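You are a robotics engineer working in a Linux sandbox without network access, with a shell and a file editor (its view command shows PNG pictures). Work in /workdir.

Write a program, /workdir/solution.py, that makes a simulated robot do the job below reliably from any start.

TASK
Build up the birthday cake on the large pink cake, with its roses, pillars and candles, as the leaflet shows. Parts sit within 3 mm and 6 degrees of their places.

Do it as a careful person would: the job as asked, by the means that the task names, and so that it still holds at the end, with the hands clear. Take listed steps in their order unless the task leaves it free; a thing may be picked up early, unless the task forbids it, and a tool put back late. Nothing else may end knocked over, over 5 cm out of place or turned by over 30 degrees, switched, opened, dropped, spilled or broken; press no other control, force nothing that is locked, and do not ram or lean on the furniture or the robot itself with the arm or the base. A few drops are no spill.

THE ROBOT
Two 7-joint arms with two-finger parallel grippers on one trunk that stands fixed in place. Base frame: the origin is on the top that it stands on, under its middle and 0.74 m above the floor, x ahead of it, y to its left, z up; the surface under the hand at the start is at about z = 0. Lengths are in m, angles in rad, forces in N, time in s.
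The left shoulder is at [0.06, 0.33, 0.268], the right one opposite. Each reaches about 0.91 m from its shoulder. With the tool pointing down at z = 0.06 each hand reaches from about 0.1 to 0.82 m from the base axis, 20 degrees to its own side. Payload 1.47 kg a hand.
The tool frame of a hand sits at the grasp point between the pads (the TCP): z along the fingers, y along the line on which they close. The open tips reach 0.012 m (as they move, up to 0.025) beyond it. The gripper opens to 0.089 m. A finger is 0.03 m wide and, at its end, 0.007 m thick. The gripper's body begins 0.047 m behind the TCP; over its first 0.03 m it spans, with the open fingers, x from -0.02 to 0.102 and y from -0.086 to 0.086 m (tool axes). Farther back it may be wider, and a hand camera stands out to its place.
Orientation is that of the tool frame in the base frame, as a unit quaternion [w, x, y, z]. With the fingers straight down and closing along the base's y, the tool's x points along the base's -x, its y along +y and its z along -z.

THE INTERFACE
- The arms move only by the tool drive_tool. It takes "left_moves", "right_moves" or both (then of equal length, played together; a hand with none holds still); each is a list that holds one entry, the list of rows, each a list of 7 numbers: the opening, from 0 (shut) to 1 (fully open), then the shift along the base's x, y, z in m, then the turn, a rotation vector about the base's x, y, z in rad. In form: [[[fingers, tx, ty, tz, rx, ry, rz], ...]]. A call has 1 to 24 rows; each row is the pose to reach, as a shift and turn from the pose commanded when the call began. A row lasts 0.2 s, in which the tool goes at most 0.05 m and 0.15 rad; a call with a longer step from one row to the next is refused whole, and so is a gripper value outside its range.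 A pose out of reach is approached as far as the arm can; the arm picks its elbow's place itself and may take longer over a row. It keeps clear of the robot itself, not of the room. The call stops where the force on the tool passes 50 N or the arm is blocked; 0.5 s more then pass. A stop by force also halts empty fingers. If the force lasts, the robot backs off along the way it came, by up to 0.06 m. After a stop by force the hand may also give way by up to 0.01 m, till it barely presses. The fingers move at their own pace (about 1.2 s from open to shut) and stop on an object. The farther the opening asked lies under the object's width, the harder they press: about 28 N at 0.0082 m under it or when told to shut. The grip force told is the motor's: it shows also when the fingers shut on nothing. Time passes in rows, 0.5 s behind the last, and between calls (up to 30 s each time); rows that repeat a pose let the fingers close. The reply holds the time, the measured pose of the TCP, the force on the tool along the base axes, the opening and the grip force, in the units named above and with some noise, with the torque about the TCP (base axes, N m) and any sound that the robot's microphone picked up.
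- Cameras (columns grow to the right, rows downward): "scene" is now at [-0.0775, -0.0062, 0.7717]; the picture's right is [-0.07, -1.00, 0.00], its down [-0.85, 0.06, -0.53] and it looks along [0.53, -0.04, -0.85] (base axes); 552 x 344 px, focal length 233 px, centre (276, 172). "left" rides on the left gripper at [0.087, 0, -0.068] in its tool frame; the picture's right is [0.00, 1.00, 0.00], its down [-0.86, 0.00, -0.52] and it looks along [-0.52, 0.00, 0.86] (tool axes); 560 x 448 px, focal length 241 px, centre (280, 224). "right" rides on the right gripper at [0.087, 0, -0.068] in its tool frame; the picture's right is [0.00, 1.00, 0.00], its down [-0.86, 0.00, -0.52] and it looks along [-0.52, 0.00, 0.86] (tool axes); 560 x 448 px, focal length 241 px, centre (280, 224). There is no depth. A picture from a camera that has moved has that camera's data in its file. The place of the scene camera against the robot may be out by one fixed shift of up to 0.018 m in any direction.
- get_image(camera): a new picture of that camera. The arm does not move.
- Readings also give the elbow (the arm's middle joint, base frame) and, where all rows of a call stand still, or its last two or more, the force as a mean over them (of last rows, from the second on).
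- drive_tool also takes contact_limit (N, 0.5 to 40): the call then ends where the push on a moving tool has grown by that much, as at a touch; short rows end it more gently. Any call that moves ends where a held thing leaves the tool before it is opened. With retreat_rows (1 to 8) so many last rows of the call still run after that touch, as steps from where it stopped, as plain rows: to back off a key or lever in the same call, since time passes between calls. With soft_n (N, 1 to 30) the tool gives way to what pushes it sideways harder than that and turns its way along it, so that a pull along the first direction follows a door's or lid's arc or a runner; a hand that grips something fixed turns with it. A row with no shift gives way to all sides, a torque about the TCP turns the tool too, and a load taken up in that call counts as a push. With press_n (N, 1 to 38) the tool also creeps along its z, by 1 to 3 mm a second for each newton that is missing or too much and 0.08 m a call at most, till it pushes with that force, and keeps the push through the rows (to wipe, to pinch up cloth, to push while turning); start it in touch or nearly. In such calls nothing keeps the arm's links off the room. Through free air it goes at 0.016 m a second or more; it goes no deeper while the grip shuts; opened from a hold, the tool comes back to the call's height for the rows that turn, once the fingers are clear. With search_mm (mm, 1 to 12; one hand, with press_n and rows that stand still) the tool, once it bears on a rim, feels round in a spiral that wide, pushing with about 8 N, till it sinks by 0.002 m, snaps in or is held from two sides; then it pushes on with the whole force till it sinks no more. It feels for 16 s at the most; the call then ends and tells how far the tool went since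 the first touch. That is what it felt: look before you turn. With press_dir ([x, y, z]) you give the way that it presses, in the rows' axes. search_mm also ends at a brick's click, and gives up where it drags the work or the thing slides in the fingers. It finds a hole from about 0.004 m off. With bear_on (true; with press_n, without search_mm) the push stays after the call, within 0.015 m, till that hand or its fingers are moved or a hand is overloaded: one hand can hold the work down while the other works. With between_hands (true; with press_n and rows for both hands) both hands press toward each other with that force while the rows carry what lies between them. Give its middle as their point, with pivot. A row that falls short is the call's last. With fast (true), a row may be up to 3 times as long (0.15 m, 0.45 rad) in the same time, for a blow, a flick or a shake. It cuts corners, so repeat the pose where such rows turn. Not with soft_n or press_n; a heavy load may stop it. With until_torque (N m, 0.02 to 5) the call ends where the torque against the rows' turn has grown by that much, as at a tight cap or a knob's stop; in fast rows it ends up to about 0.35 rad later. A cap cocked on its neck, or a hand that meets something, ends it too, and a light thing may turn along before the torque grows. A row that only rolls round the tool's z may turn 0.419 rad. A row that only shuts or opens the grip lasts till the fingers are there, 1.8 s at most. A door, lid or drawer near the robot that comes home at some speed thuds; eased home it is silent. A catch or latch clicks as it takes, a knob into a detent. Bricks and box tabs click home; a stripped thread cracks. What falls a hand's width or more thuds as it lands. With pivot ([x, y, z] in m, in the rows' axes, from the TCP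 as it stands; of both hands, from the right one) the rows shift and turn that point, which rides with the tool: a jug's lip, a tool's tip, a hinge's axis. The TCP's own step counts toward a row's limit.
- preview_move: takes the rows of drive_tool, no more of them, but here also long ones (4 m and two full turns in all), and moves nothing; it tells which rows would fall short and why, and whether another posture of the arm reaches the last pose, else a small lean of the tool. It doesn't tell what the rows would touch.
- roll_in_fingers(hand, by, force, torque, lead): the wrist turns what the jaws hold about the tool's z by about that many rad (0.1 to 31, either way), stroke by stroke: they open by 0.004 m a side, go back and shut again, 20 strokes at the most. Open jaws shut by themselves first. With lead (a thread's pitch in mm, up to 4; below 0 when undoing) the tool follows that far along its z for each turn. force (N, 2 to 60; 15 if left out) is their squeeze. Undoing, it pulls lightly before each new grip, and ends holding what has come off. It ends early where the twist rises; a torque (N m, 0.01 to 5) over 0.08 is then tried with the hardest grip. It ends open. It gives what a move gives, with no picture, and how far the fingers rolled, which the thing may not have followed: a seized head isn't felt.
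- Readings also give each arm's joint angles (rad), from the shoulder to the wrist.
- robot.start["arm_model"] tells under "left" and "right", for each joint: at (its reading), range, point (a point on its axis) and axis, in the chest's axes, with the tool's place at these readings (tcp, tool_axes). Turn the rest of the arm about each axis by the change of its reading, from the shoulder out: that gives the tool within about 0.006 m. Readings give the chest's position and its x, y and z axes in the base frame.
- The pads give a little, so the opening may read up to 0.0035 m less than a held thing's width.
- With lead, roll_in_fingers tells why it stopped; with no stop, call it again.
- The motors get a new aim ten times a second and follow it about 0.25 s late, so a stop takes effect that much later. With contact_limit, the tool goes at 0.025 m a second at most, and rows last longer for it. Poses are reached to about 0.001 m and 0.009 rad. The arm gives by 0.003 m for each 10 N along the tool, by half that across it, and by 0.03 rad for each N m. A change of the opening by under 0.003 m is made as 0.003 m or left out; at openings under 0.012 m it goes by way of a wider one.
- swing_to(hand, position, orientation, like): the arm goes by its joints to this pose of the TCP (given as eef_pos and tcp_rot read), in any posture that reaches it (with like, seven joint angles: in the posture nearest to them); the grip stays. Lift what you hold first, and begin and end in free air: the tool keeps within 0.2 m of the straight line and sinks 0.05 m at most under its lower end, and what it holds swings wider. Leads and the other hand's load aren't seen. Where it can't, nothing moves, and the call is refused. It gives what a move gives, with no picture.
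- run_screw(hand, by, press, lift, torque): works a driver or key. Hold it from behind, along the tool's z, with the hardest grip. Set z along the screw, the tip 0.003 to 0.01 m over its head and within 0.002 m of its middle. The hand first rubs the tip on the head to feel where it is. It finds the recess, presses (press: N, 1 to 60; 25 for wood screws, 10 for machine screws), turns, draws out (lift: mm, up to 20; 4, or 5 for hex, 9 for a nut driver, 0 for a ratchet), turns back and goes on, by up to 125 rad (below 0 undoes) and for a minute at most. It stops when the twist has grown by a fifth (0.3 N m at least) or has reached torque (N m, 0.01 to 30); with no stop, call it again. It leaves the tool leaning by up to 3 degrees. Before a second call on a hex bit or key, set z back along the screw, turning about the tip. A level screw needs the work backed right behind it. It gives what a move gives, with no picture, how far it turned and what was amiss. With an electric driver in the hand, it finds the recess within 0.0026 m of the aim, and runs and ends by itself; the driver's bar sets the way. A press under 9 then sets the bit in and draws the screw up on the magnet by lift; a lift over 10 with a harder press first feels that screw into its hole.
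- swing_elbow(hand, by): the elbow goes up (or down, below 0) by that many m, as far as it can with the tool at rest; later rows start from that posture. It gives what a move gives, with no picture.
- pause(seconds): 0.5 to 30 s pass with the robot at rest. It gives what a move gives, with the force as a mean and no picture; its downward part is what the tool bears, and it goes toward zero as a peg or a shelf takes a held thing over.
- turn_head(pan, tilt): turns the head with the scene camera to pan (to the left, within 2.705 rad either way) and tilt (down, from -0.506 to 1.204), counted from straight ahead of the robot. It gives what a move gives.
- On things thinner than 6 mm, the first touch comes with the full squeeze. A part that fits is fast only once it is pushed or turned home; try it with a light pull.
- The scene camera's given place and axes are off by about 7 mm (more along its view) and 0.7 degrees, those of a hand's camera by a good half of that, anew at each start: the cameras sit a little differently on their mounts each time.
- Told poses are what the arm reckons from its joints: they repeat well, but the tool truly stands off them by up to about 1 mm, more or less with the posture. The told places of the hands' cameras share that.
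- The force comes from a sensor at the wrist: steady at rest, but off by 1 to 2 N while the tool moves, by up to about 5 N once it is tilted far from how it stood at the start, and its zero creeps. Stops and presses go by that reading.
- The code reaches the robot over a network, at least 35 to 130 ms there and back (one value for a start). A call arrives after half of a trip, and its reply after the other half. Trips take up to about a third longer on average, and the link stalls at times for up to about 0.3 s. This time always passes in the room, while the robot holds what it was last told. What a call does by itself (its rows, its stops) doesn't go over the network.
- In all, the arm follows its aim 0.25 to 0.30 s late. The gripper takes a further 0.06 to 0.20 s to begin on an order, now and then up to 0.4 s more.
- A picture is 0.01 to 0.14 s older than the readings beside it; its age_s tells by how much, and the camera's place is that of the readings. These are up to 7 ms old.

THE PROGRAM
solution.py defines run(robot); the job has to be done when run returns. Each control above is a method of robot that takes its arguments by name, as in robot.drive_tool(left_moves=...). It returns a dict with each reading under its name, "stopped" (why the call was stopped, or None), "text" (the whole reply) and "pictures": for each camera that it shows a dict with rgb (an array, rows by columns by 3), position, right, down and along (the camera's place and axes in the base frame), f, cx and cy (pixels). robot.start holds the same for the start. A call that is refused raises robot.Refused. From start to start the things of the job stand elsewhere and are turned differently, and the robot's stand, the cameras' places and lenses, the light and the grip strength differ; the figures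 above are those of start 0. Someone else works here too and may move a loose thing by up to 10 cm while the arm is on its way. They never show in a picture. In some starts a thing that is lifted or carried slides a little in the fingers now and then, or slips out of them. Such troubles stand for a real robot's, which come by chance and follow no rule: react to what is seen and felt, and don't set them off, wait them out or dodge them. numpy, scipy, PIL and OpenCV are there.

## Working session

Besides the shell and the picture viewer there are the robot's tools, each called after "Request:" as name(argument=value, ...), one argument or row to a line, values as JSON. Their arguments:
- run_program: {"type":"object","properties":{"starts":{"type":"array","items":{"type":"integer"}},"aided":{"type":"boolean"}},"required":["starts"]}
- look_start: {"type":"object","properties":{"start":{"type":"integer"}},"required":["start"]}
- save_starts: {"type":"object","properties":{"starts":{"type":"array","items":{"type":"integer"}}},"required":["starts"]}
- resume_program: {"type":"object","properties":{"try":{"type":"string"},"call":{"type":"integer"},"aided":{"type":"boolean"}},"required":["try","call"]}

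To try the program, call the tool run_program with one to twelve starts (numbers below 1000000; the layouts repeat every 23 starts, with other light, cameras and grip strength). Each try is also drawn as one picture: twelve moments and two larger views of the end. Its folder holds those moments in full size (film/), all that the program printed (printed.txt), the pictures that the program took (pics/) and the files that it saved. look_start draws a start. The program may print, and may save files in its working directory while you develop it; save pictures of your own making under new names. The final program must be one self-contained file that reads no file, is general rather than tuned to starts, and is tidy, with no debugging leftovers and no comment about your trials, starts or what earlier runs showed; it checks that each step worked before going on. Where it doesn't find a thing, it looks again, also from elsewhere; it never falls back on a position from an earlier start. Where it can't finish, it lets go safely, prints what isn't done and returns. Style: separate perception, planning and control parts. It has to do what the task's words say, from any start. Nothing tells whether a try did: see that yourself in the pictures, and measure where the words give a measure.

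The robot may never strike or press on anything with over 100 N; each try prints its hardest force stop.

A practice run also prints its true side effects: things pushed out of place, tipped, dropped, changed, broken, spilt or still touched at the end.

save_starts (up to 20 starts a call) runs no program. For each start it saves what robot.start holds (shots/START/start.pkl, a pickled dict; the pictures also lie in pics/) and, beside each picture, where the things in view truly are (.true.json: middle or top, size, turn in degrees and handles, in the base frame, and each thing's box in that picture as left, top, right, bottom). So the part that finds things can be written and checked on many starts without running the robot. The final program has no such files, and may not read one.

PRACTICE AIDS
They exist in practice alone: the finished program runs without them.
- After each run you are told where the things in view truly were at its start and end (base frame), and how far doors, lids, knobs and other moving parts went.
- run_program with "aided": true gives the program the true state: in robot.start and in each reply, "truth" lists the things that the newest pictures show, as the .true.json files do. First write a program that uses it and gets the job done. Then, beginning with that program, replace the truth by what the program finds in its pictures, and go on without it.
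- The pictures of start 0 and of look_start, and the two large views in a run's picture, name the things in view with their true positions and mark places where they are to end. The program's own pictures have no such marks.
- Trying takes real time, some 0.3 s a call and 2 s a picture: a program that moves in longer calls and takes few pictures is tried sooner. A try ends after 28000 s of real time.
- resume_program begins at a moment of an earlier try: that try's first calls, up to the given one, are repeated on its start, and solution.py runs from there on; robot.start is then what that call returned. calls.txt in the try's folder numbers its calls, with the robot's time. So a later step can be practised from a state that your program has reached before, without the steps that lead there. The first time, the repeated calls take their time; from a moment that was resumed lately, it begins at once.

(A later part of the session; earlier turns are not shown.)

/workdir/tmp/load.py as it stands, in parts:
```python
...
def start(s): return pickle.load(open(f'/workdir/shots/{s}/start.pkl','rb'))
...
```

View /workdir/tmp/m2.png

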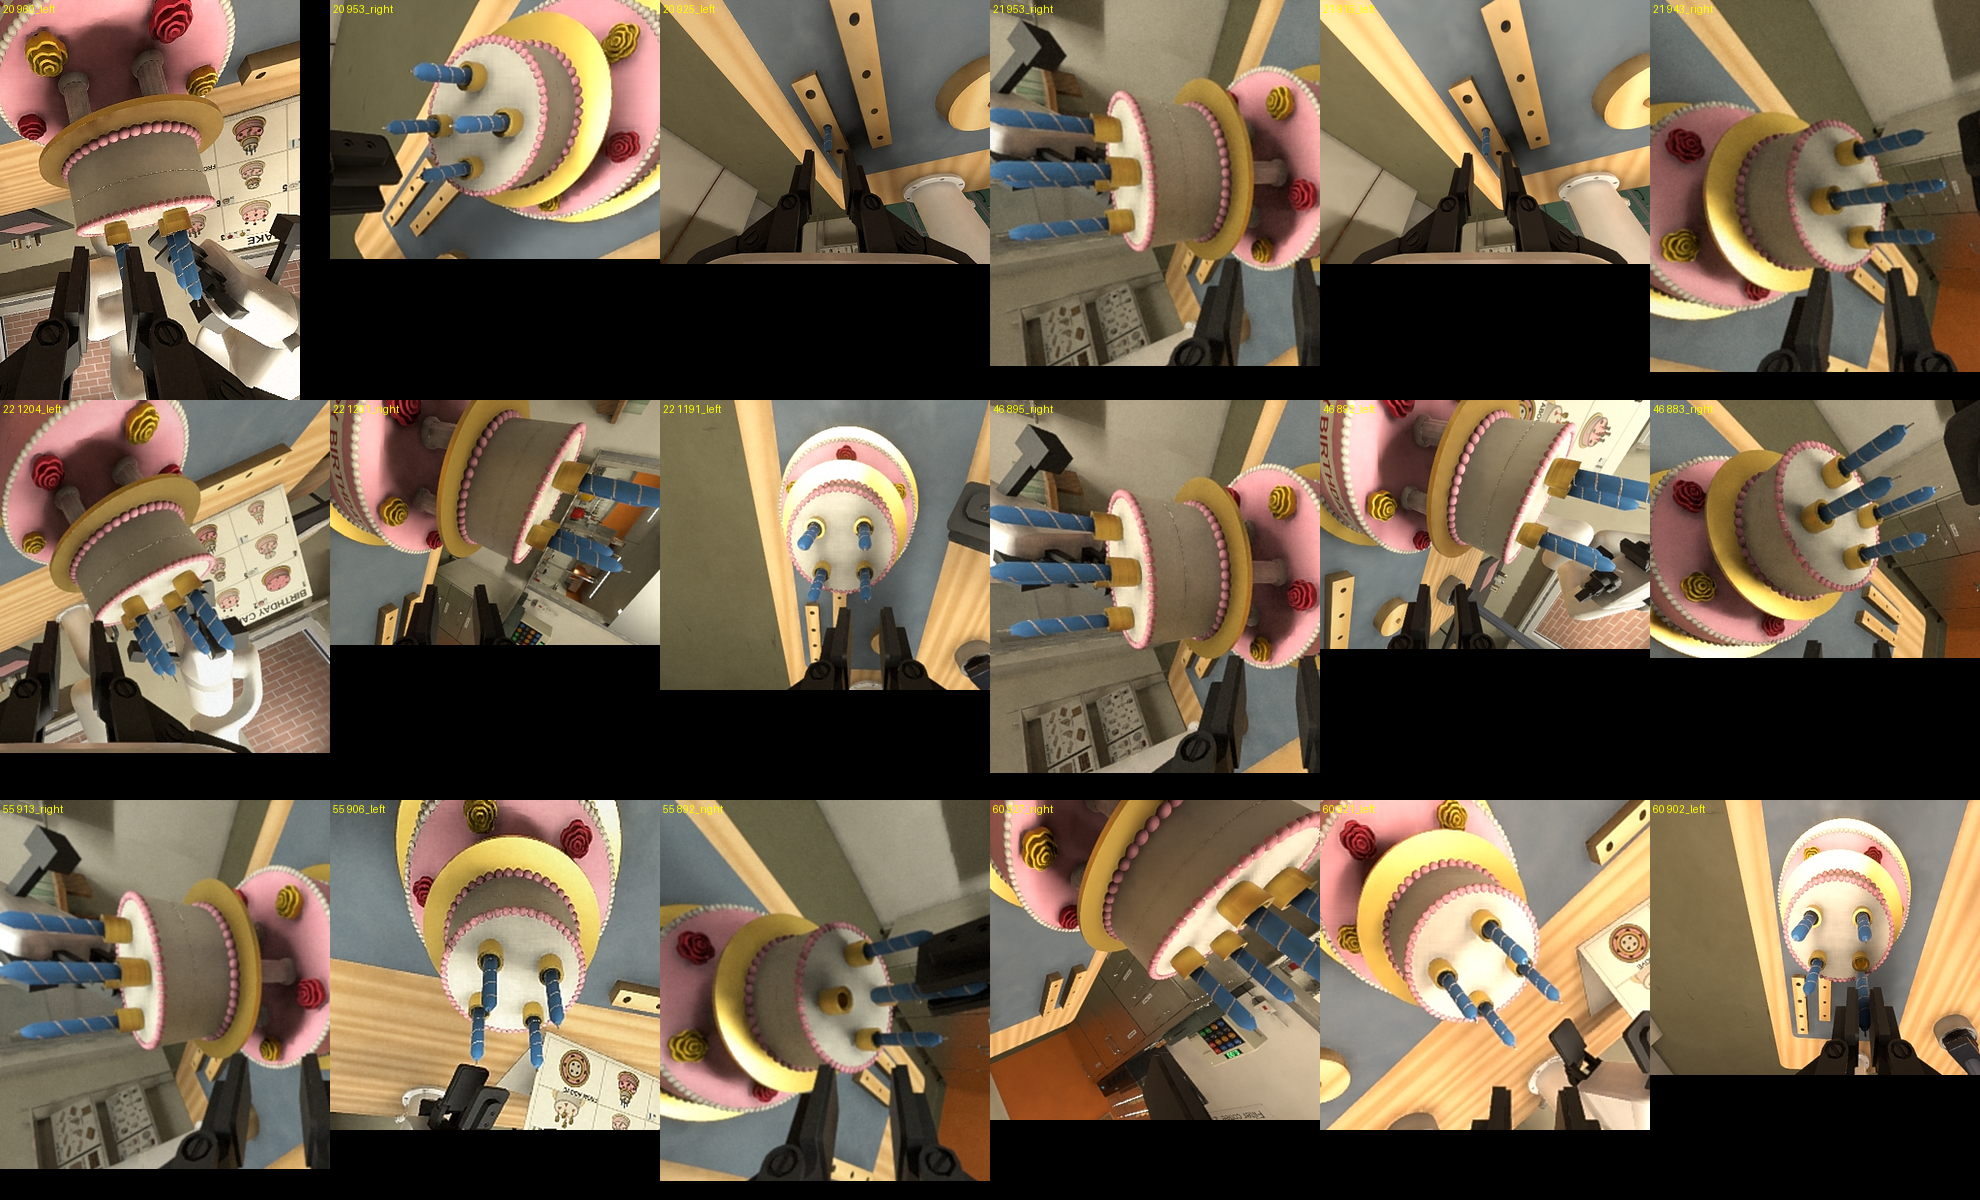

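View /workdir/tmp/m.png

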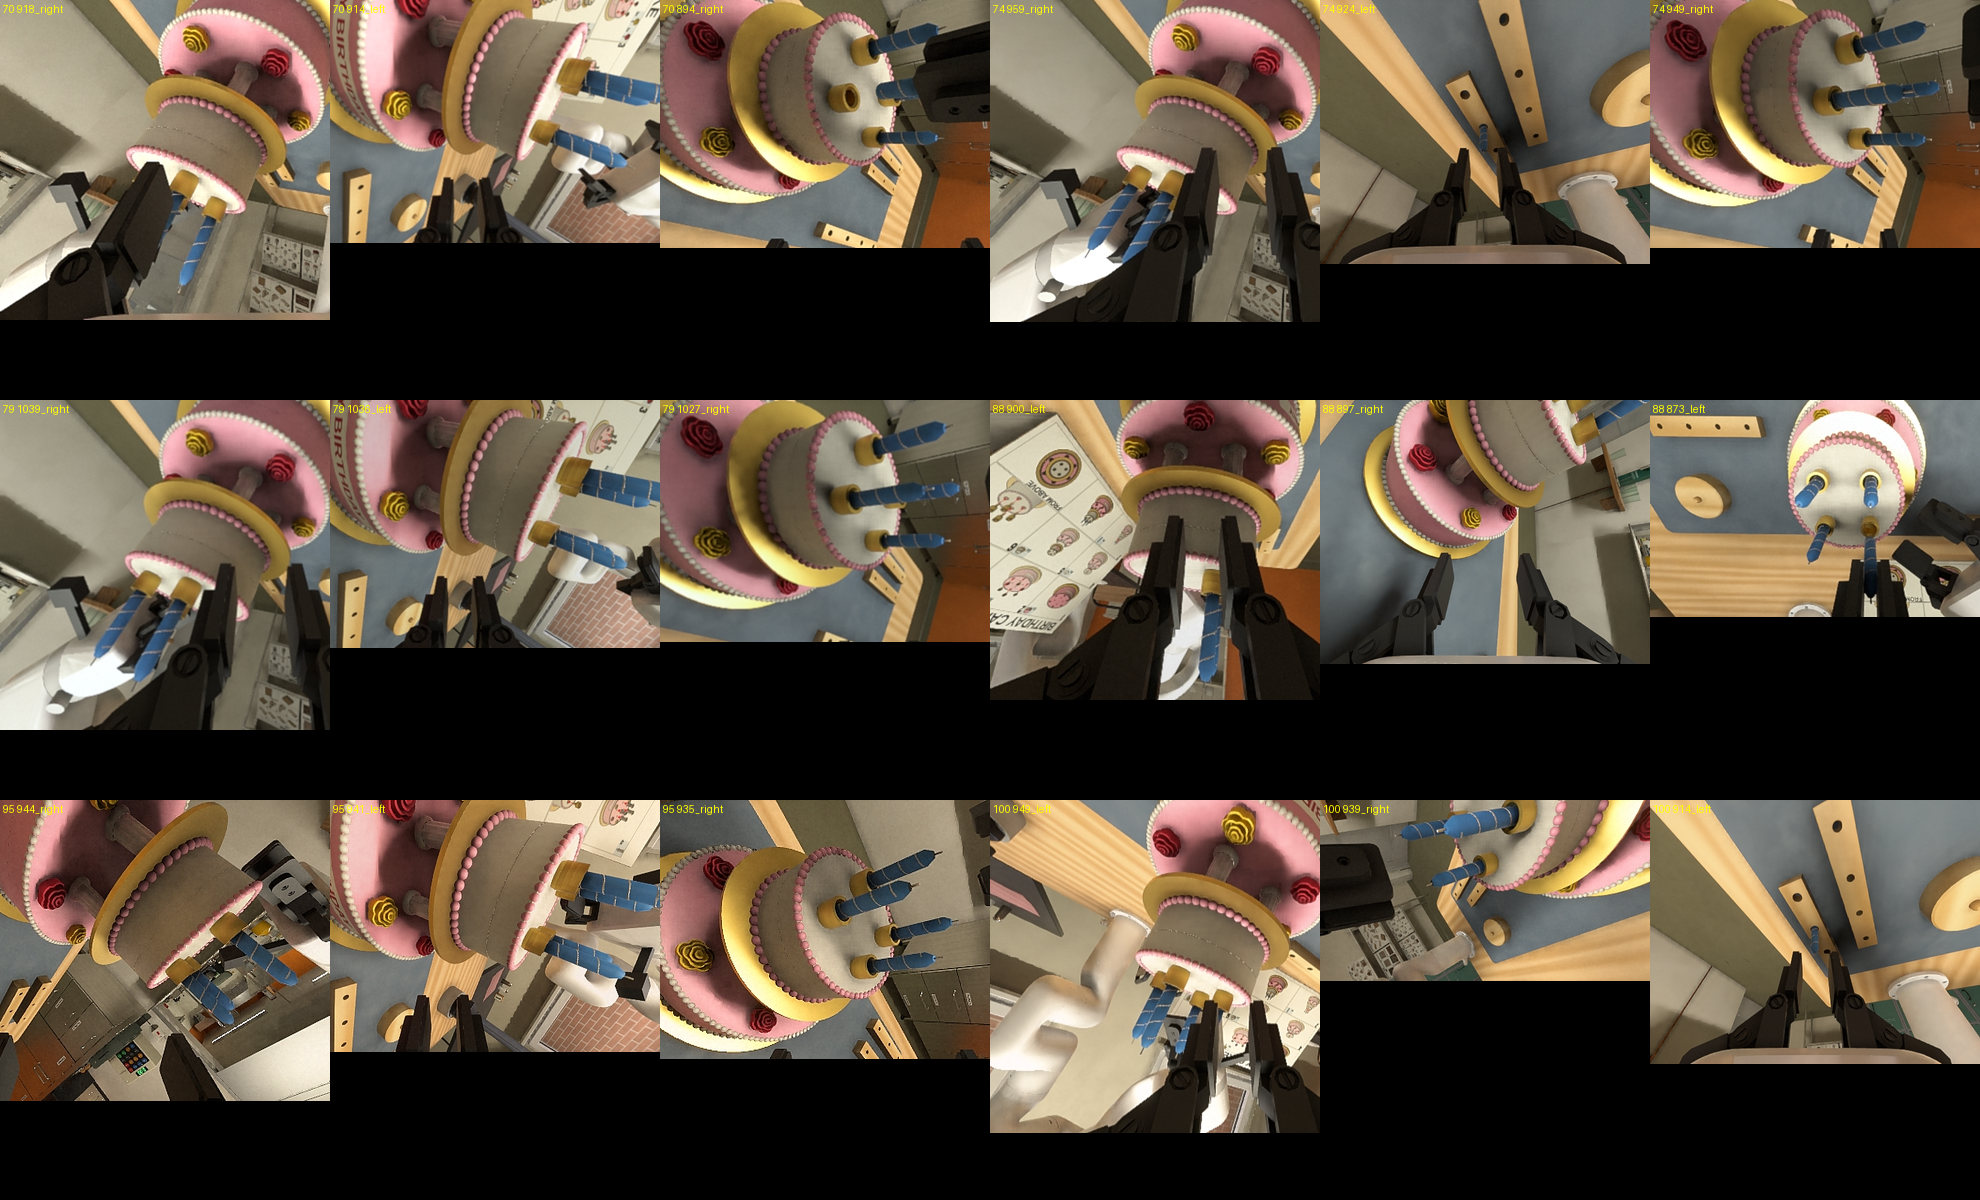

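```bash
cd /workdir && head -12 runs/027_start22/calls.txt | cut -c1-160; for s in 20 21 22 46 55 60 70 74 79 88 95 100; do echo -n "$s: "; awk '{$1="";$2="";$3=""; print}' runs/027_start$s/calls.txt | sort | uniq -c | tr -s ' ' | tr '\n' ';' | cut -c1-250; echo; done
```

```text
1 3.5 s swing_to
2 5.7 s swing_to
3 6.8 s pause
4 7.0 s get_image
5 9.2 s swing_to
6 10.3 s pause
7 10.4 s get_image
8 12.2 s swing_to
9 13.4 s pause
10 13.5 s get_image
11 16.1 s swing_to
12 17.3 s pause
20:  325 drive_tool; 179 get_image; 188 pause; 212 swing_to;

21:  316 drive_tool; 179 get_image; 185 pause; 217 swing_to;

22:  391 drive_tool; 214 get_image; 233 pause; 302 swing_to;

46:  295 drive_tool; 168 get_image; 173 pause; 204 swing_to;

55:  312 drive_tool; 166 get_image; 171 pause; 209 swing_to;

60:  310 drive_tool; 167 get_image; 174 pause; 219 swing_to;

70:  304 drive_tool; 171 get_image; 177 pause; 212 swing_to;

74:  330 drive_tool; 173 get_image; 184 pause; 214 swing_to;

79:  356 drive_tool; 189 get_image; 200 pause; 234 swing_to;

88:  302 drive_tool; 166 get_image; 172 pause; 204 swing_to;

95:  315 drive_tool; 177 get_image; 184 pause; 213 swing_to;

100:  319 drive_tool; 172 get_image; 181 pause; 216 swing_to;
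```

View /workdir/runs/027_start22/film.png

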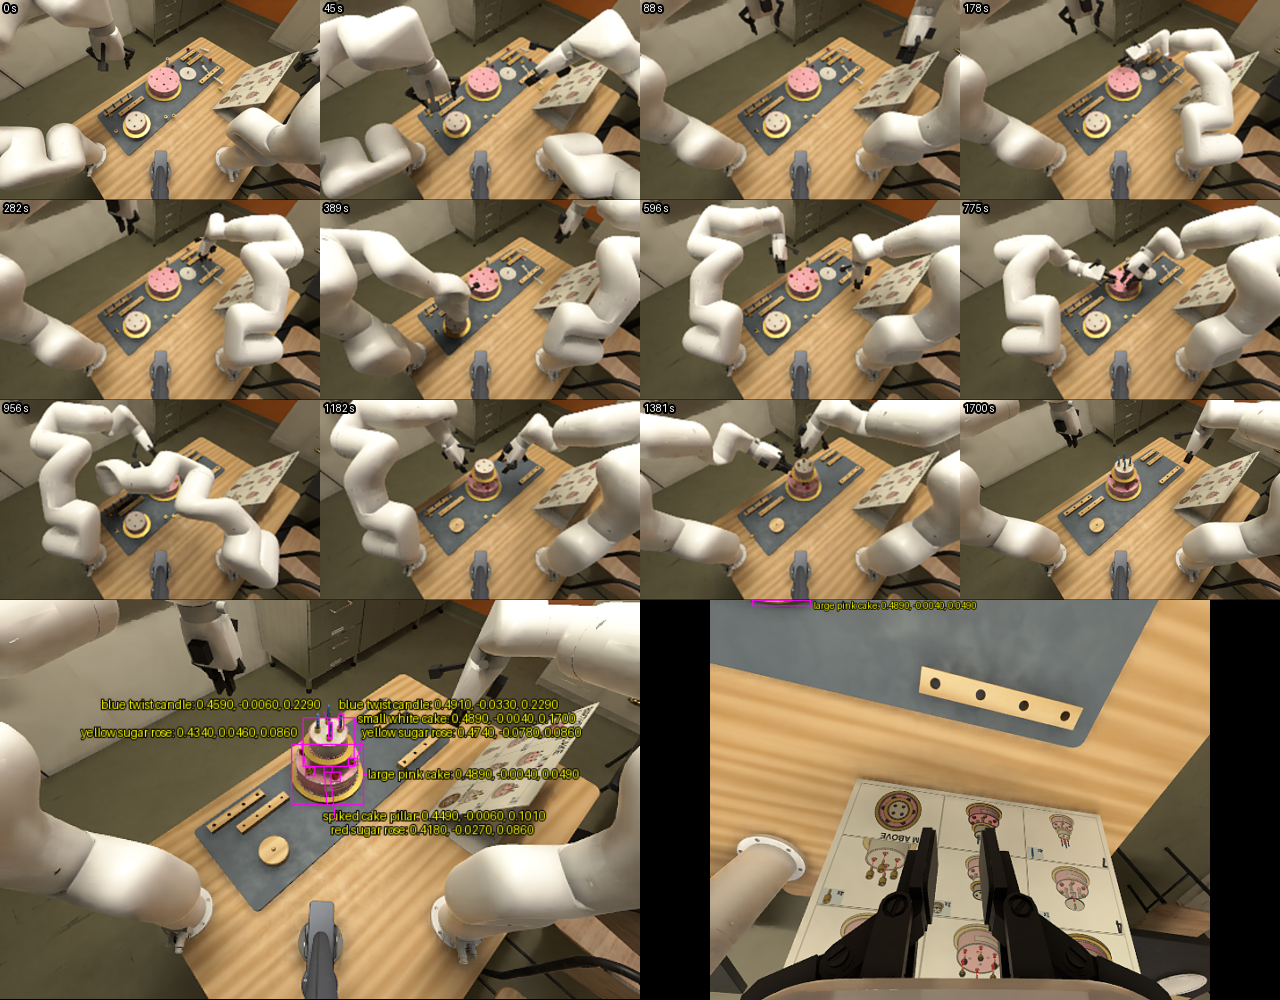

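```bash
cd /workdir && cat > tmp/t82.py <<'E'
import sys,re
for s in sys.argv[2:]:
    L=[l.split() for l in open(f'runs/{sys.argv[1]}_start{s}/calls.txt')]
    t=''.join({'d':'d','s':'s','p':'.','g':'I','t':'T'}[l[3][0]] for l in L)
    runs=[(m.start()+1,float(L[m.start()][1]),m.group().count('I')) for m in re.finditer(r'[s.I]+',t) if m.group().count('I')>=7]
    print(s,'long looking spells (call,time,pictures):',runs)
E
python3 tmp/t82.py 027 20 21 22 46 55 60 70 74 79 88 95 100
```

```text
20 long looking spells (call,time,pictures): [(1, 4.6, 20), (383, 592.9, 7)]
21 long looking spells (call,time,pictures): [(1, 3.5, 20), (542, 783.4, 9)]
22 long looking spells (call,time,pictures): [(1, 3.5, 20), (227, 356.9, 11)]
46 long looking spells (call,time,pictures): [(1, 4.8, 20)]
55 long looking spells (call,time,pictures): [(1, 3.3, 20), (269, 417.1, 7)]
60 long looking spells (call,time,pictures): [(1, 4.7, 20)]
70 long looking spells (call,time,pictures): [(1, 4.6, 20)]
74 long looking spells (call,time,pictures): [(1, 5.7, 20)]
79 long looking spells (call,time,pictures): [(1, 2.6, 20), (278, 435.8, 7)]
88 long looking spells (call,time,pictures): [(1, 5.9, 20)]
95 long looking spells (call,time,pictures): [(1, 3.6, 20), (256, 400.3, 7)]
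100 long looking spells (call,time,pictures): [(1, 4.9, 20)]
```

```bash
cd /workdir && cat > tmp/t83.py <<'E'
import sys,glob
from PIL import Image,ImageDraw
run=sys.argv[1]; a,b=int(sys.argv[2]),int(sys.argv[3]); step=int(sys.argv[4]) if len(sys.argv)>4 else 1
calls=[l.split() for l in open(f'runs/{run}/calls.txt')]; ims=[c for c in calls if c[3]=='get_image']
P=sorted((p for p in glob.glob(f'runs/{run}/pics/*.png') if not p.split('/')[-1].startswith('000')),key=lambda p:int(p.split('/')[-1].split('_')[0]))
print(len(P),len(ims))
S=[(c,p) for c,p in zip(ims,P) if a<=int(c[0])<=b][::step]
W,H=320,256;n=6
M=Image.new('RGB',(W*n,H*((len(S)+n-1)//n)))
for i,(c,p) in enumerate(S):
    im=Image.open(p).resize((W,H),Image.LANCZOS); ImageDraw.Draw(im).text((3,3),f'#{c[0]} {c[1]}s {p.split("/")[-1][:-4]}',fill='cyan'); M.paste(im,(W*(i%n),H*(i//n)))
M.save('tmp/m.png'); print(M.size)
E
python3 tmp/t83.py 027_start22 150 300; python3 - <<'E'
L=[l.split() for l in open('/workdir/runs/027_start22/calls.txt')]
t=''.join({'d':'d','s':'s','p':'.','g':'I'}[l[3][0]] for l in L)
for i in range(0,len(t),100): print(i+1,L[i][1],t[i:i+100])
E
```

```text
214 214
(1920, 1280)
1 3.5 ss.Is.Is.Is.Is.Iss.Is.Is.Iss.Is.Is.Is.Is.Iss.Is.Is.Iss.Is.Is.Is.Ids.Iddddd.s.ddddds.Is.Ids.Iddddd.ss
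101 177.9 d.Is.Iddddddd.IIs.Is.Is.Is.Idss.Iddddd.ssd.Is.Iddddddd.IIss.Is.Idssss.Iddddd.sd.Iss.Iddddddd.IIs.Is.
201 319.3 Ids.Iddddd.sd.Iss.Iddddddd.IIs.Is.Is.Iss.Is.Is.Iss.Is.Is.Ids.Iddddd.s.ddddds.Is.Ids.Iddddd.ssssssd.I
301 465.2 s.Issssssd.Is.Idddddddd.IIssss.Iss.Idssdddds.Is.Ids.Iddddd.sssd.Is.Idss.ddddds.Is.Ids.Iddddd.ssd.Is.
401 618.9 Idsss.ddddds.Is.Ids.Iddddd.ssd.Is.Idsss.ddddds.Is.Ids.Iddddd.ssd.Is.Idss.ddddds.Is.Idsss.Iddddd.sssd
501 772.2 .Is.Iddddddd.IIs.Is.Is.Is.Ids.Iddddd.ssd.Is.Idddddddd.IIss.Is.Ids.Iddddd.sssd.Iss.Idddddddd.Is.Is.Id
601 913.1 s.Iddddd.ssssd.Is.Iddddddd.IIsss.Is.Idsss.Iddddd.ssd.Iss.Iddddddd.IIs.Is.Is.Ids.Iddddd.ss.Issss.Isss
701 1058.6 d.Is.Iddddddd.IIs.Is.Is.Is.Iddssssddds.Is.Is.Iss.Iddssssssdd.dd.ddd.d.ddds.Is.Iss.Issss.Idssss.Idddd
801 1223.7 d.sssd.Iss.Id.Is.Iddddddddd.IIs.Is.Is.Is.Ids.Iddddd.sssd.Iss.Idddddddd.IIs.Iss.Idsssss.Iddddd.sssd.I
901 1366.7 s.Idddddddd.IIds.Iddddd.sss.ddddds.Iss.Ids.Iddddd.ssd.Is.Idddddddd.IIs.Iss.Is.Ids.Iddddd.ssssd.Iss.I
1001 1512.1 dddddddd.IIss.Iss.Ids.Iddddd.ssd.Is.Idddddddd.IIss.Is.Ids.Iddddd.sd.Is.Iddddddddddd.IIss.Is.Ids.Iddd
1101 1648.8 dd.ssssd.Iss.Idddddddd.IIs.Is.Is.Is.Isss
```

```bash
cd /workdir && python3 tmp/t83.py 027_start22 335 510
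```

```text
214 214
(1920, 1280)
```

View /workdir/tmp/m.png

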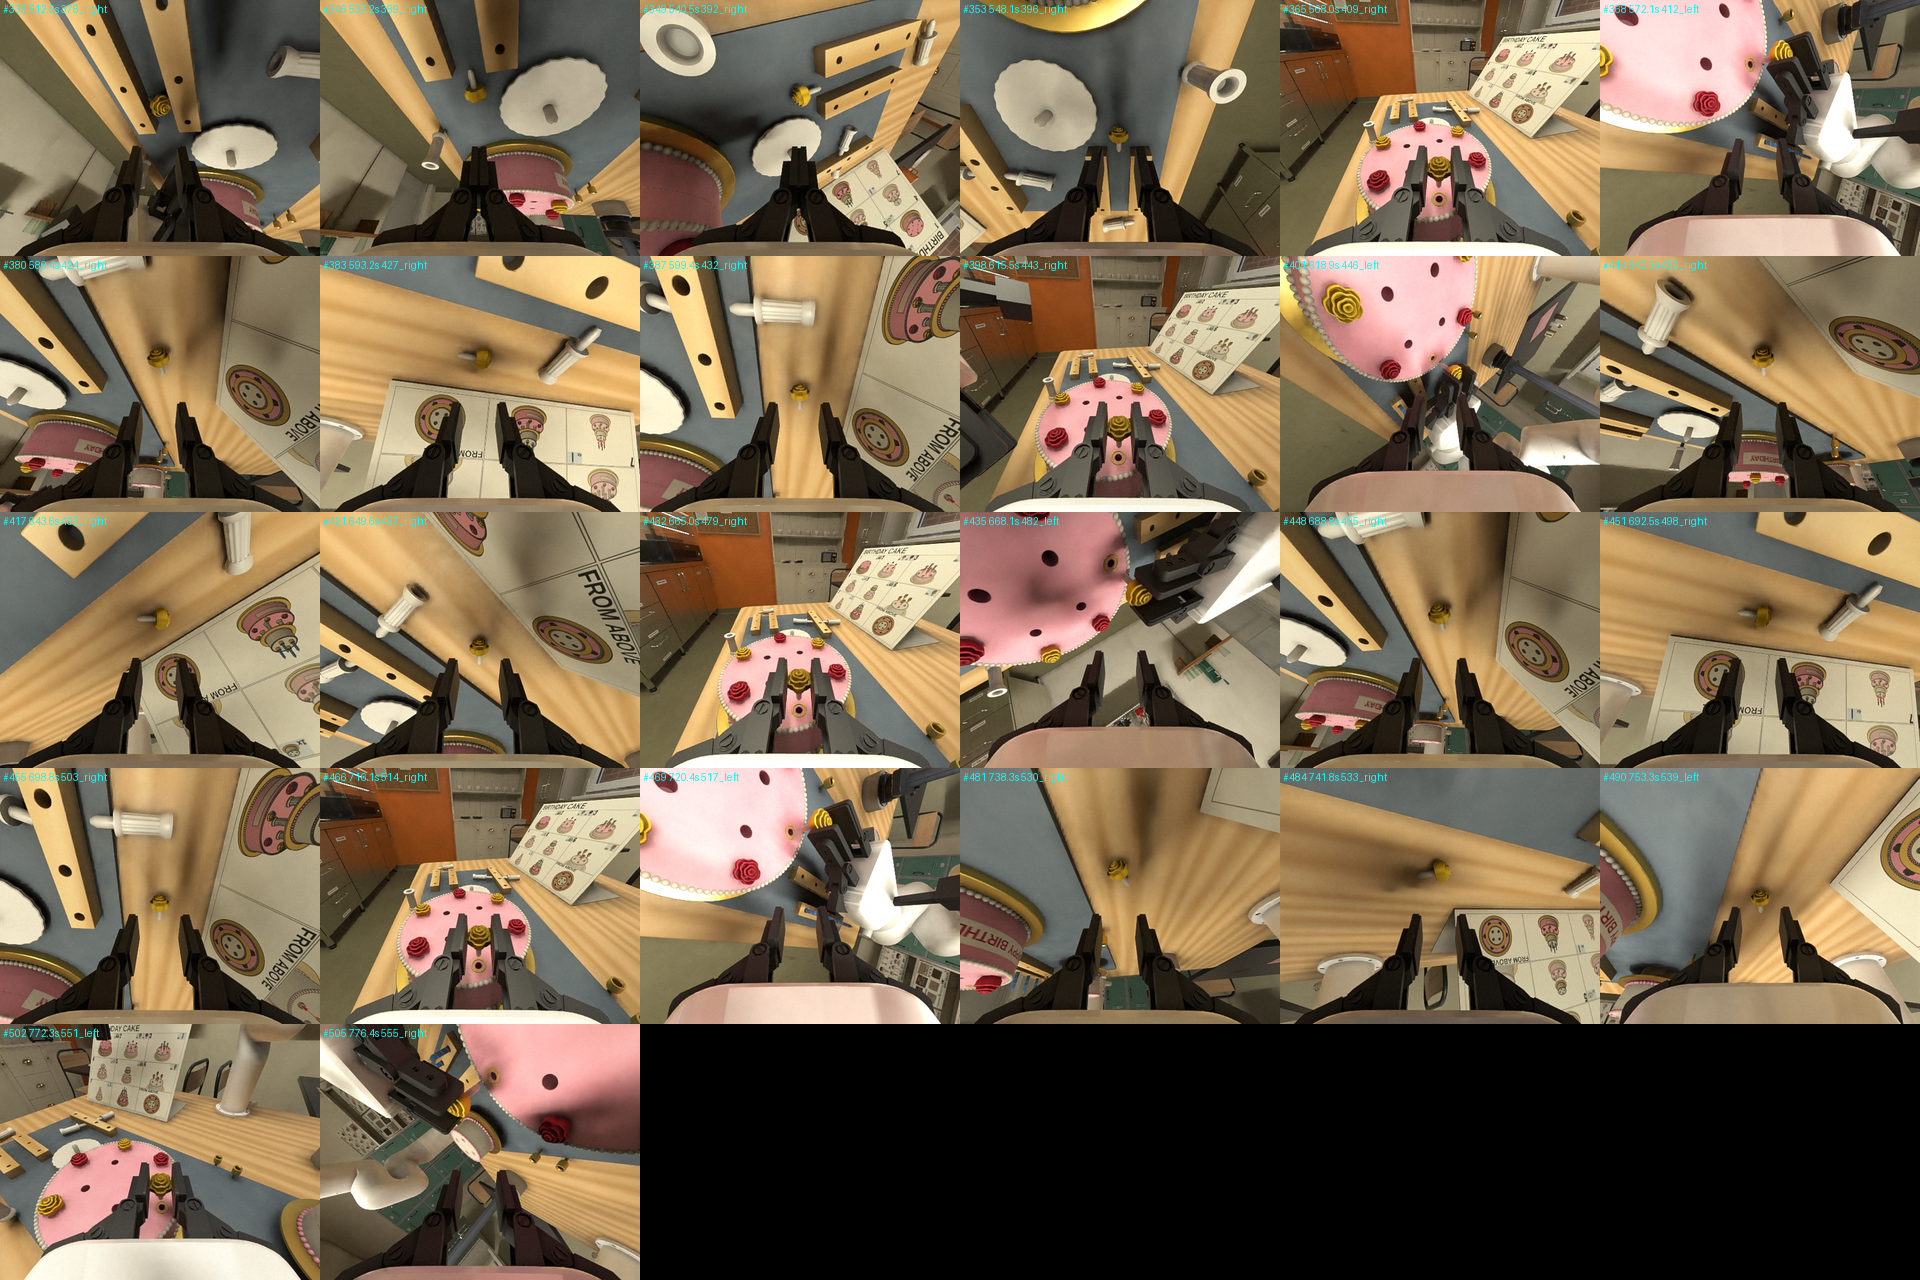

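```bash
cd /workdir && cat src/n_grasp.py
```

```text
# ======================================================================================
# Planning: taking parts and putting them down
# ======================================================================================

LEAST_GAP = 1.3 * MM
STAND_OFF, LIFT, HOVER = 55 * MM, 45 * MM, 20 * MM
Move = collections.namedtuple('Move', 'cost hand hold opening tool joints')
Move.__doc__ = """A hand's pose at a part, the part's pose in the hand, and the postures from there back to free air."""


def spins(count):
    return frame(about(2, np.linspace(0, 2 * np.pi, count, endpoint=False)))


def backed(tools, distances):
    """The tool poses (n, 4, 4), drawn back along the fingers by each of the distances."""
    return tools[:, None] @ frame(origin=-np.outer(distances, UP))


def drawn_back(tool, distance):
    return shifted(tool, -distance * tool[:3, 2])


def raised(poses, heights):
    return shifted(poses[:, None], np.outer(heights, UP))


@functools.cache
def holds_of(shape):
    """Ways to pinch a shape: its poses in the tool frame, the widths between the pads, and their costs."""
    pitch, depth, across, inset = grid(np.radians(np.arange(-170, 181, 10)), shape.grips,
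                                       np.array([-9, 0, 9]) * MM, [min(4.5 * MM, shape.radius - 2 * MM), 8 * MM, 13 * MM]).T
    widths = np.round(2 * shape.radius_at(depth), 4)
    tips, axes = finger_reach(widths), about(1, pitch)
    holds = frame(axes, np.c_[across, 0 * across, tips - inset] - axes[..., 2] * depth[:, None])
    levels = np.linspace(0, shape.length, 73)
    line = transform(holds, np.outer(levels, UP))
    within = np.minimum(PAD_HALF_WIDTH - np.abs(line[..., 0]), tips[:, None] - line[..., 2])
    excess = 2 * shape.radius_at(levels) - widths[:, None]
    bearing = np.where(np.abs(excess) < 1.2 * MM, np.clip(within, 0, 7 * MM), 0)
    costs = 0.6 * ramp(bearing.max(1), 7 * MM, 4 * MM) + 0.4 * ramp(bearing.sum(1) * levels[1], 6e-5, 1e-5)
    costs += 0.6 * ramp(widths, 0.6 * shape.radius_at(shape.grips[0]) * 2, 0)
    usable = ~((within > -3 * MM) & (excess > 1.5 * MM)).any(1) & (line[..., 2].min(1) > -28 * MM)
    return holds[usable], widths[usable], costs[usable]


def endwise_holds(shape):
    """The same for holds with one pad on either end, which serve to fetch a part out of a corner."""
    across, inset = grid(np.array([-10, -5, 0, 5, 10]) * MM, np.array([5, 8]) * MM).T
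    origins = np.c_[across, np.full(len(inset), shape.length / 2), finger_reach(shape.length) - inset]
    return frame(about(0, np.pi / 2), origins), np.full(len(inset), shape.length), 1.5 + ramp(np.abs(across), 0, 15 * MM)


def pinched(hold, shape):
    """The hold that results when the pads shut on a part: it comes to lie midway between them."""
    endwise = abs(hold[1, 2]) > 0.7
    axis = unit(hold[:3, 2] * ([0, 1, 0] if endwise else [1, 0, 1]))
    depth = shape.length / 2 if endwise else np.clip((UP * finger_reach(0.02) - hold[:3, 3]) @ hold[:3, 2], 0, shape.length)
    axes = axes_along(axis, UP if endwise else np.cross([0, 1, 0], axis))
    return frame(axes, (hold[:3, 3] + hold[:3, 2] * depth) * [1, 0, 1] - axis * depth)


def release_opening(shape, holds):
    """How far the fingers open to leave a part in each of the holds."""
    endwise = np.abs(holds[..., 1, 2]) > 0.7
    return np.where(endwise, shape.length, 2 * shape.radius_at(shape.grips).max()) + 9 * MM


def probes(seat, tool, count, span):
    """Motions by which to try a seat: none at first, then small ones round the aim. The plate is turned as well."""
    along = azimuth_of(tool[:3, 1]) + np.pi / 2
    motions = frame(origin=span * direction(along + np.radians([0, 180, 60, 240, 120, 300])))
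    if seat.shape is PLATE:
        turns = seat.pose @ frame(about(2, np.array([1.3, -1.3]) * span / norm(FEET[0, :2]))) @ inverse(seat.pose)
        motions = np.concatenate([turns, motions])
    return [frame(), *motions[:count]]


class Handling:
    """Chooses how to take a part so that it can also be put where it has to go.

    So that a way that has failed is not chosen over and over, `whim` blurs the costs, and moves
    near the tool poses in `shunned` cost extra.
    """

    def __init__(self, planner):
        self.planner, self.world = planner, planner.world
        self.whim, self.shunned = 0.0, []

    def rate(self, hand, paths, openings, ignore):
        """Which paths (n, k, 4, 4) the hand can follow: indices, joints (m, k, 7), and costs for want of room.

        A path's first pose is its tightest.
        """
        index, gaps = np.arange(len(paths)), np.full(len(paths), World.ROOM)
        for step in range(paths.shape[1]):
            for opening in np.unique(openings[index]):
                rows, body = index[openings[index] == opening], hand_balls(opening)
                room = self.world.clearance(transform(paths[rows, step], body[:, :3]), body[:, 3], ignore)
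                gaps[rows] = np.minimum(gaps[rows], room)
            index = index[gaps[index] >= LEAST_GAP]
        kept, joints = self.planner.tracks(hand, paths[index])
        index = index[kept]
        for end in (0, -1):
            if len(index):
                room = self.planner.clearance(hand, joints[:, end], hand_balls(WIDEST)[-40:], None, ignore)
                index, joints = index[room > 4 * MM], joints[room > 4 * MM]
        tightness = 2 * ramp(gaps[index], 4 * MM, LEAST_GAP) + 0.8 * ramp(gaps[index], 10 * MM, 3 * MM)
        return index, joints, tightness + strain(joints).max(1, initial=0)

    def cheapest(self, hand, holds, kinds, paths, openings, costs, count, ignore=()):
        """Up to `count` moves of different kinds, cheapest first; each path comes with its hold, kind, opening and cost."""
        tools = paths[:, 0]
        costs = costs + 0.5 * (1 + tools[:, 2, 2]) + 1.5 * self.planner.crowding(hand, tools)
        costs += self.planner.random.normal(0, self.whim, len(costs))
        for tool in self.shunned:
            unlike = norm((tools - tool)[:, :3, 3]) + 0.03 * angle_between(tools[:, :3, 2], tool[:3, 2])
            costs += 3 * ramp(unlike, 18 * MM, 6 * MM)
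        lowest = transform(tools, hand_balls(openings.min())[::12, :3])[..., 2].min(1)
        order = np.flatnonzero((tools[:, 2, 2] < 0.1) & (lowest > 0))
        order, best = order[np.argsort(costs[order])], {}
        for batch in np.split(order, range(300, len(order), 300)) if len(order) else ():
            if len(best) >= count and costs[batch[0]] + 0.5 > sorted(move.cost for move in best.values())[count - 1]:
                break
            batch = batch[self.planner.arms[hand].postures(tools[batch])[1].any(-1)]
            for i, joints, extra in zip(*self.rate(hand, paths[batch], openings[batch], ignore)):
                i = batch[i]
                if kinds[i] not in best or costs[i] + extra < best[kinds[i]].cost:
                    best[kinds[i]] = Move(costs[i] + extra, hand, holds[i], openings[i], tools[i], joints)
        return sorted(best.values(), key=lambda move: move.cost)[:count]

    def picks(self, hand, thing, holds, widths, costs, count):
        """The cheapest moves that take the thing in one of the holds."""
        number, spin, slack = grid(range(len(holds)), range(24), [0, 1]).T
        tools = thing.pose @ spins(24)[spin] @ inverse(holds)[number]
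        paths = np.concatenate([backed(tools, [0, 12 * MM, 28 * MM]), raised(tools, [LIFT]), backed(tools, [STAND_OFF])], 1)
        openings = np.minimum(widths[number] + np.array([6.5, 15])[slack] * MM, WIDEST)
        return self.cheapest(hand, holds[number], number, paths, openings, costs[number] + 0.4 * (1 - slack), count)

    def eased(self, hand, tool, pick):
        """The pose for a pick after a last look: the given one, or one as near to it as there is room for."""
        turned = frame(pick.tool[:3, :3], tool[:3, 3] + (tool - pick.tool)[:3, 2] * finger_reach(pick.opening))
        tools = np.vstack([[tool, turned], raised(turned[None], [0.7 * MM, 1.5 * MM])[0], [pick.tool]])
        index = self.rate(hand, backed(tools, [0, 12 * MM]), np.full(len(tools), pick.opening), ())[0]
        return tools[index.min()] if len(index) else turned

    def puts(self, hand, thing, holds, hold_costs, goals, costs, rise, count=1):
        """The cheapest moves that bring the thing down to different goals in one of the holds."""
        number, goal = grid(range(len(holds)), range(len(goals))).T
        paths = raised(goals[goal] @ inverse(holds)[number], [0, rise / 3, rise])
        openings = release_opening(thing.shape, holds)[number]
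        return self.cheapest(hand, holds[number], goal, paths, openings, hold_costs[number] + costs[goal], count, [thing])

    def insertion(self, hand, thing, holds, hold_costs, seats, now=None):
        """A move into one of the seats, or None: all the way if there is room for the fingers, else far enough to stand.

        Seats far from the robot are favoured, as the near ones would bar the way to them. If the
        thing's pose is given as `now`, it is turned about its axis as little as may be.
        """
        entry, poses = thing.shape.entry, np.array([seat.pose for seat in seats])
        if now is not None and thing.shape is not PLATE:
            poses = frame(axes_along(-UP, now[:3, 0]), poses[:, :3, 3])
        goals = (poses[:, None] @ spins(4 if thing.shape is PLATE else 24)).reshape(-1, 4, 4)
        costs = 20 * thing.shape.length * ramp(goals[:, 0, 3] - poses[:, 0, 3].max(), 0, -0.06)
        if now is not None:
            costs += 1.5 * np.sqrt(angle_between(goals[:, :3, 0], now[:3, 0] * [1, 1, 0]))
        shorts = np.array([0, entry - 11 * MM] if entry > 15 * MM else [0])
        costs = np.add.outer(costs, 0.9 * (shorts > 0)).ravel()
        goals = raised(goals, shorts).reshape(-1, 4, 4)
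        return next(iter(self.puts(hand, thing, holds, hold_costs, goals, costs, entry + LIFT)), None)

    def tamping(self, thing, seat):
        """A move that sets the shut fingers of either hand on top of a part in its seat, or None."""
        holds = frame(about(1, np.radians([0, 20, -20])), UP * finger_reach(0))
        number, spin = grid(range(len(holds)), range(24)).T
        paths = raised((seat.pose @ spins(24))[spin] @ inverse(holds)[number], [0, LIFT / 3, LIFT])
        moves = [move for hand in HANDS
                 for move in self.cheapest(hand, holds[number], number, paths, np.zeros(len(paths)), 2.0 * (number > 0), 1, [thing])]
        return min(moves, key=lambda move: move.cost, default=None)

    def layings(self, hand, thing, holds, hold_costs, spots, count):
        """Moves that leave the thing at one of the spots: lying if the hold allows that, the plate on its feet."""
        shape = thing.shape
        slopes = [-np.pi / 2] if shape is PLATE else [0, 0.45, -0.45, -0.9, -1.4]
        spot, heading, slope, roll = grid(range(len(spots)), np.arange(8) * np.pi / 4, slopes, np.arange(4) * np.pi / 2).T
        places = spots[spot.astype(int)]
        axes = direction(azimuth_of(places - self.planner.arms[hand].shoulder) + heading, slope)
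        lowest = (np.outer(np.sin(slope), shape.depths) - np.outer(np.cos(slope), shape.radii)).min(1) - shape.feet
        tops = places - axes * [1, 1, 0] * shape.length / 2 + np.outer(1.5 * MM - lowest, UP)
        goals = frame(axes_along(axes, direction(heading, 1.5)) @ about(2, roll), tops)
        return self.puts(hand, thing, holds, hold_costs, goals, 2 * np.abs(slope) + 0.03 * spot, LIFT, count)

    def free_spots(self, hand, board, thing, count=8):
        """Roomy places on the mat or just beside it that suit the hand, best first."""
        spots = transform(board, grid(np.arange(-0.38, 0.39, 0.02), np.arange(-0.22, 0.11, 0.02), [0]))
        level = np.stack([level_under(spots + 0.04 * way, [self.world.mat()]) for way in circle(8)])
        spots = (spots * [1, 1, 0] + level[0, :, None] * UP)[np.ptp(level, axis=0) == 0]
        room = self.world.room(spots + 0.02 * UP, [thing])
        span = norm((spots - self.planner.arms[hand].shoulder)[:, :2])
        room -= max(thing.shape.radius - 0.015, 0)
        costs = ramp(room, 0.09, 0.04) + 3 * np.abs(span - 0.48) + 10 * (room < 0.045)
        costs += 3 * ramp(norm((spots - transform(board, STAND_PLACE[None]))[:, :2]), 0.2, 0.14)
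        chosen = []
        while len(chosen) < count:
            chosen.append(spots[costs.argmin()])
            costs = costs + 2 * ramp(norm(spots - chosen[-1]), 0.06, 0)
        return np.array(chosen)

    def ways_out(self, thing):
        """Level shifts that take a part from its corner into the open without running into anything, and their costs."""
        headings, lengths = circle(24) @ self.world.mat().axes.T, np.arange(19) * 12 * MM
        shifts = (headings[:, None] * lengths[:, None]).reshape(-1, 3)
        balls = thing.shape.balls(thing.pose)
        gaps = self.world.clearance(balls[:, :3] + shifts[:, None], balls[:, 3], [thing]).reshape(len(headings), -1)
        levels = level_under(thing.middle + shifts, [self.world.mat()]).reshape(gaps.shape)
        passable = (gaps > np.minimum(gaps[:, :1], 0) - 3 * MM) & (levels == levels[:, :1])
        line = thing.top + np.outer(np.linspace(0, thing.shape.length, 5), thing.axis)
        room = self.world.room(line + shifts[:, None], [thing]).min(1) - thing.shape.radius
        useful = np.logical_and.accumulate(passable, 1).ravel() & (room > max(room[0], 0) + 5 * MM)
        return shifts[useful], (4 * ramp(room, 30 * MM, 0) + 12 * norm(shifts))[useful]

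    def tips_behind(self, thing, shifts):
        """Ways to set shut fingers behind a part, to push it along the shifts: the shift's number, tool, opening and cost."""
        floor = level_under(thing.middle, [self.world.mat()])
        heights = np.arange(floor + 3 * MM, max(thing.middle[2] + 0.3 * thing.shape.radius, floor + 4 * MM), 5 * MM)[:3]
        way, turn, lean, height, aside = grid(range(len(shifts)), np.arange(4) * np.pi / 2, [0, 0.35, -0.35],
                                              heights, np.array([0, 3, -3]) * MM).T
        ahead, balls = unit(shifts[way.astype(int)]), thing.shape.balls(thing.pose)
        rear = (ahead @ (thing.middle - balls[:, :3]).T + balls[:, 3]).max(1) + PAD_HALF_WIDTH * (1.2 + np.abs(lean))
        tips = thing.middle * [1, 1, 0] - ahead * rear[:, None] + np.cross(UP, ahead) * aside[:, None]
        tips[:, 2] = height + PAD_HALF_WIDTH * np.abs(np.sin(lean))
        tools = upright(tips, azimuth_of(ahead) + turn) @ frame(about(1, lean)) @ frame(origin=-UP * finger_reach(0))
        costs = 60 * (height - floor) + 100 * np.abs(aside) + np.abs(np.cos(turn)) + 2 * np.abs(lean)
        return way.astype(int), tools, 0 * way, costs

    def tips_on_top(self, thing, shifts):
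        """The same for finger tips that are set on top of a part, to drag it."""
        depth = min(thing.shape.grips, key=lambda grip: abs(grip - thing.shape.middle))
        radius = thing.shape.radius_at(depth)
        way, gap, flip, lean = grid(range(len(shifts)), [1, 0], [0, np.pi], [0, 0.3, -0.3]).T
        openings = np.round(gap * radius, 3) * (radius > 6 * MM)
        touch = thing.point(depth) + np.outer(np.sqrt(radius ** 2 - openings ** 2 / 4), UP)
        tips = np.c_[PAD_HALF_WIDTH * np.sign(lean), 0 * lean, -finger_reach(openings)]
        tools = upright(touch, azimuth_of(thing.axis) + flip) @ frame(about(1, lean)) @ frame(origin=tips)
        return way.astype(int), tools, openings, 5 - gap + 3 * np.abs(lean)

    def shoving(self, thing, on_top):
        """A move that pushes or drags a part out of a corner, or None. Its hold tells where the part is to end."""
        shifts, costs = self.ways_out(thing)
        if not len(shifts):
            return None
        way, tools, openings, extra = (self.tips_on_top if on_top else self.tips_behind)(thing, shifts)
        paths = np.concatenate([shifted(tools[:, None], shifts[way, None] * np.linspace(0, 1, 7)[:, None]),
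                                raised(shifted(tools, shifts[way]), [LIFT]), raised(tools, [LIFT])], 1)
        holds = inverse(tools) @ shifted(thing.pose, shifts[way])
        moves = [move for hand in HANDS for move in self.cheapest(hand, holds, way, paths, openings, costs[way] + extra, 1, [thing])]
        return min(moves, key=lambda move: move.cost, default=None)

    def paired(self, thing, onward, inserting):
        """The cheapest pick, by either hand, and the put that `onward(hand, holds, costs)` finds for it; or None."""
        holds, widths, costs = holds_of(thing.shape)
        if not inserting:
            holds, widths, costs = map(np.concatenate, zip(holds_of(thing.shape), endwise_holds(thing.shape)))
        pitches = angle_between(holds[:, :3, 2], UP)
        apt = pitches < (1.65 if inserting else np.inf)
        costs = costs + 0.5 * (pitches if inserting else np.abs(pitches - np.pi / 2))
        for count in (25, len(holds)):
            pairs = []
            for hand in HANDS:
                picks = self.picks(hand, thing, holds[apt], widths[apt], costs[apt], count)
                put = picks and onward(hand, np.array([pick.hold for pick in picks]), np.array([pick.cost for pick in picks]))
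                pairs += [(pick, put) for pick in picks if put and (pick.hold == put.hold).all()]
            if pairs:
                return min(pairs, key=lambda pair: pair[1].cost)
        return None
```

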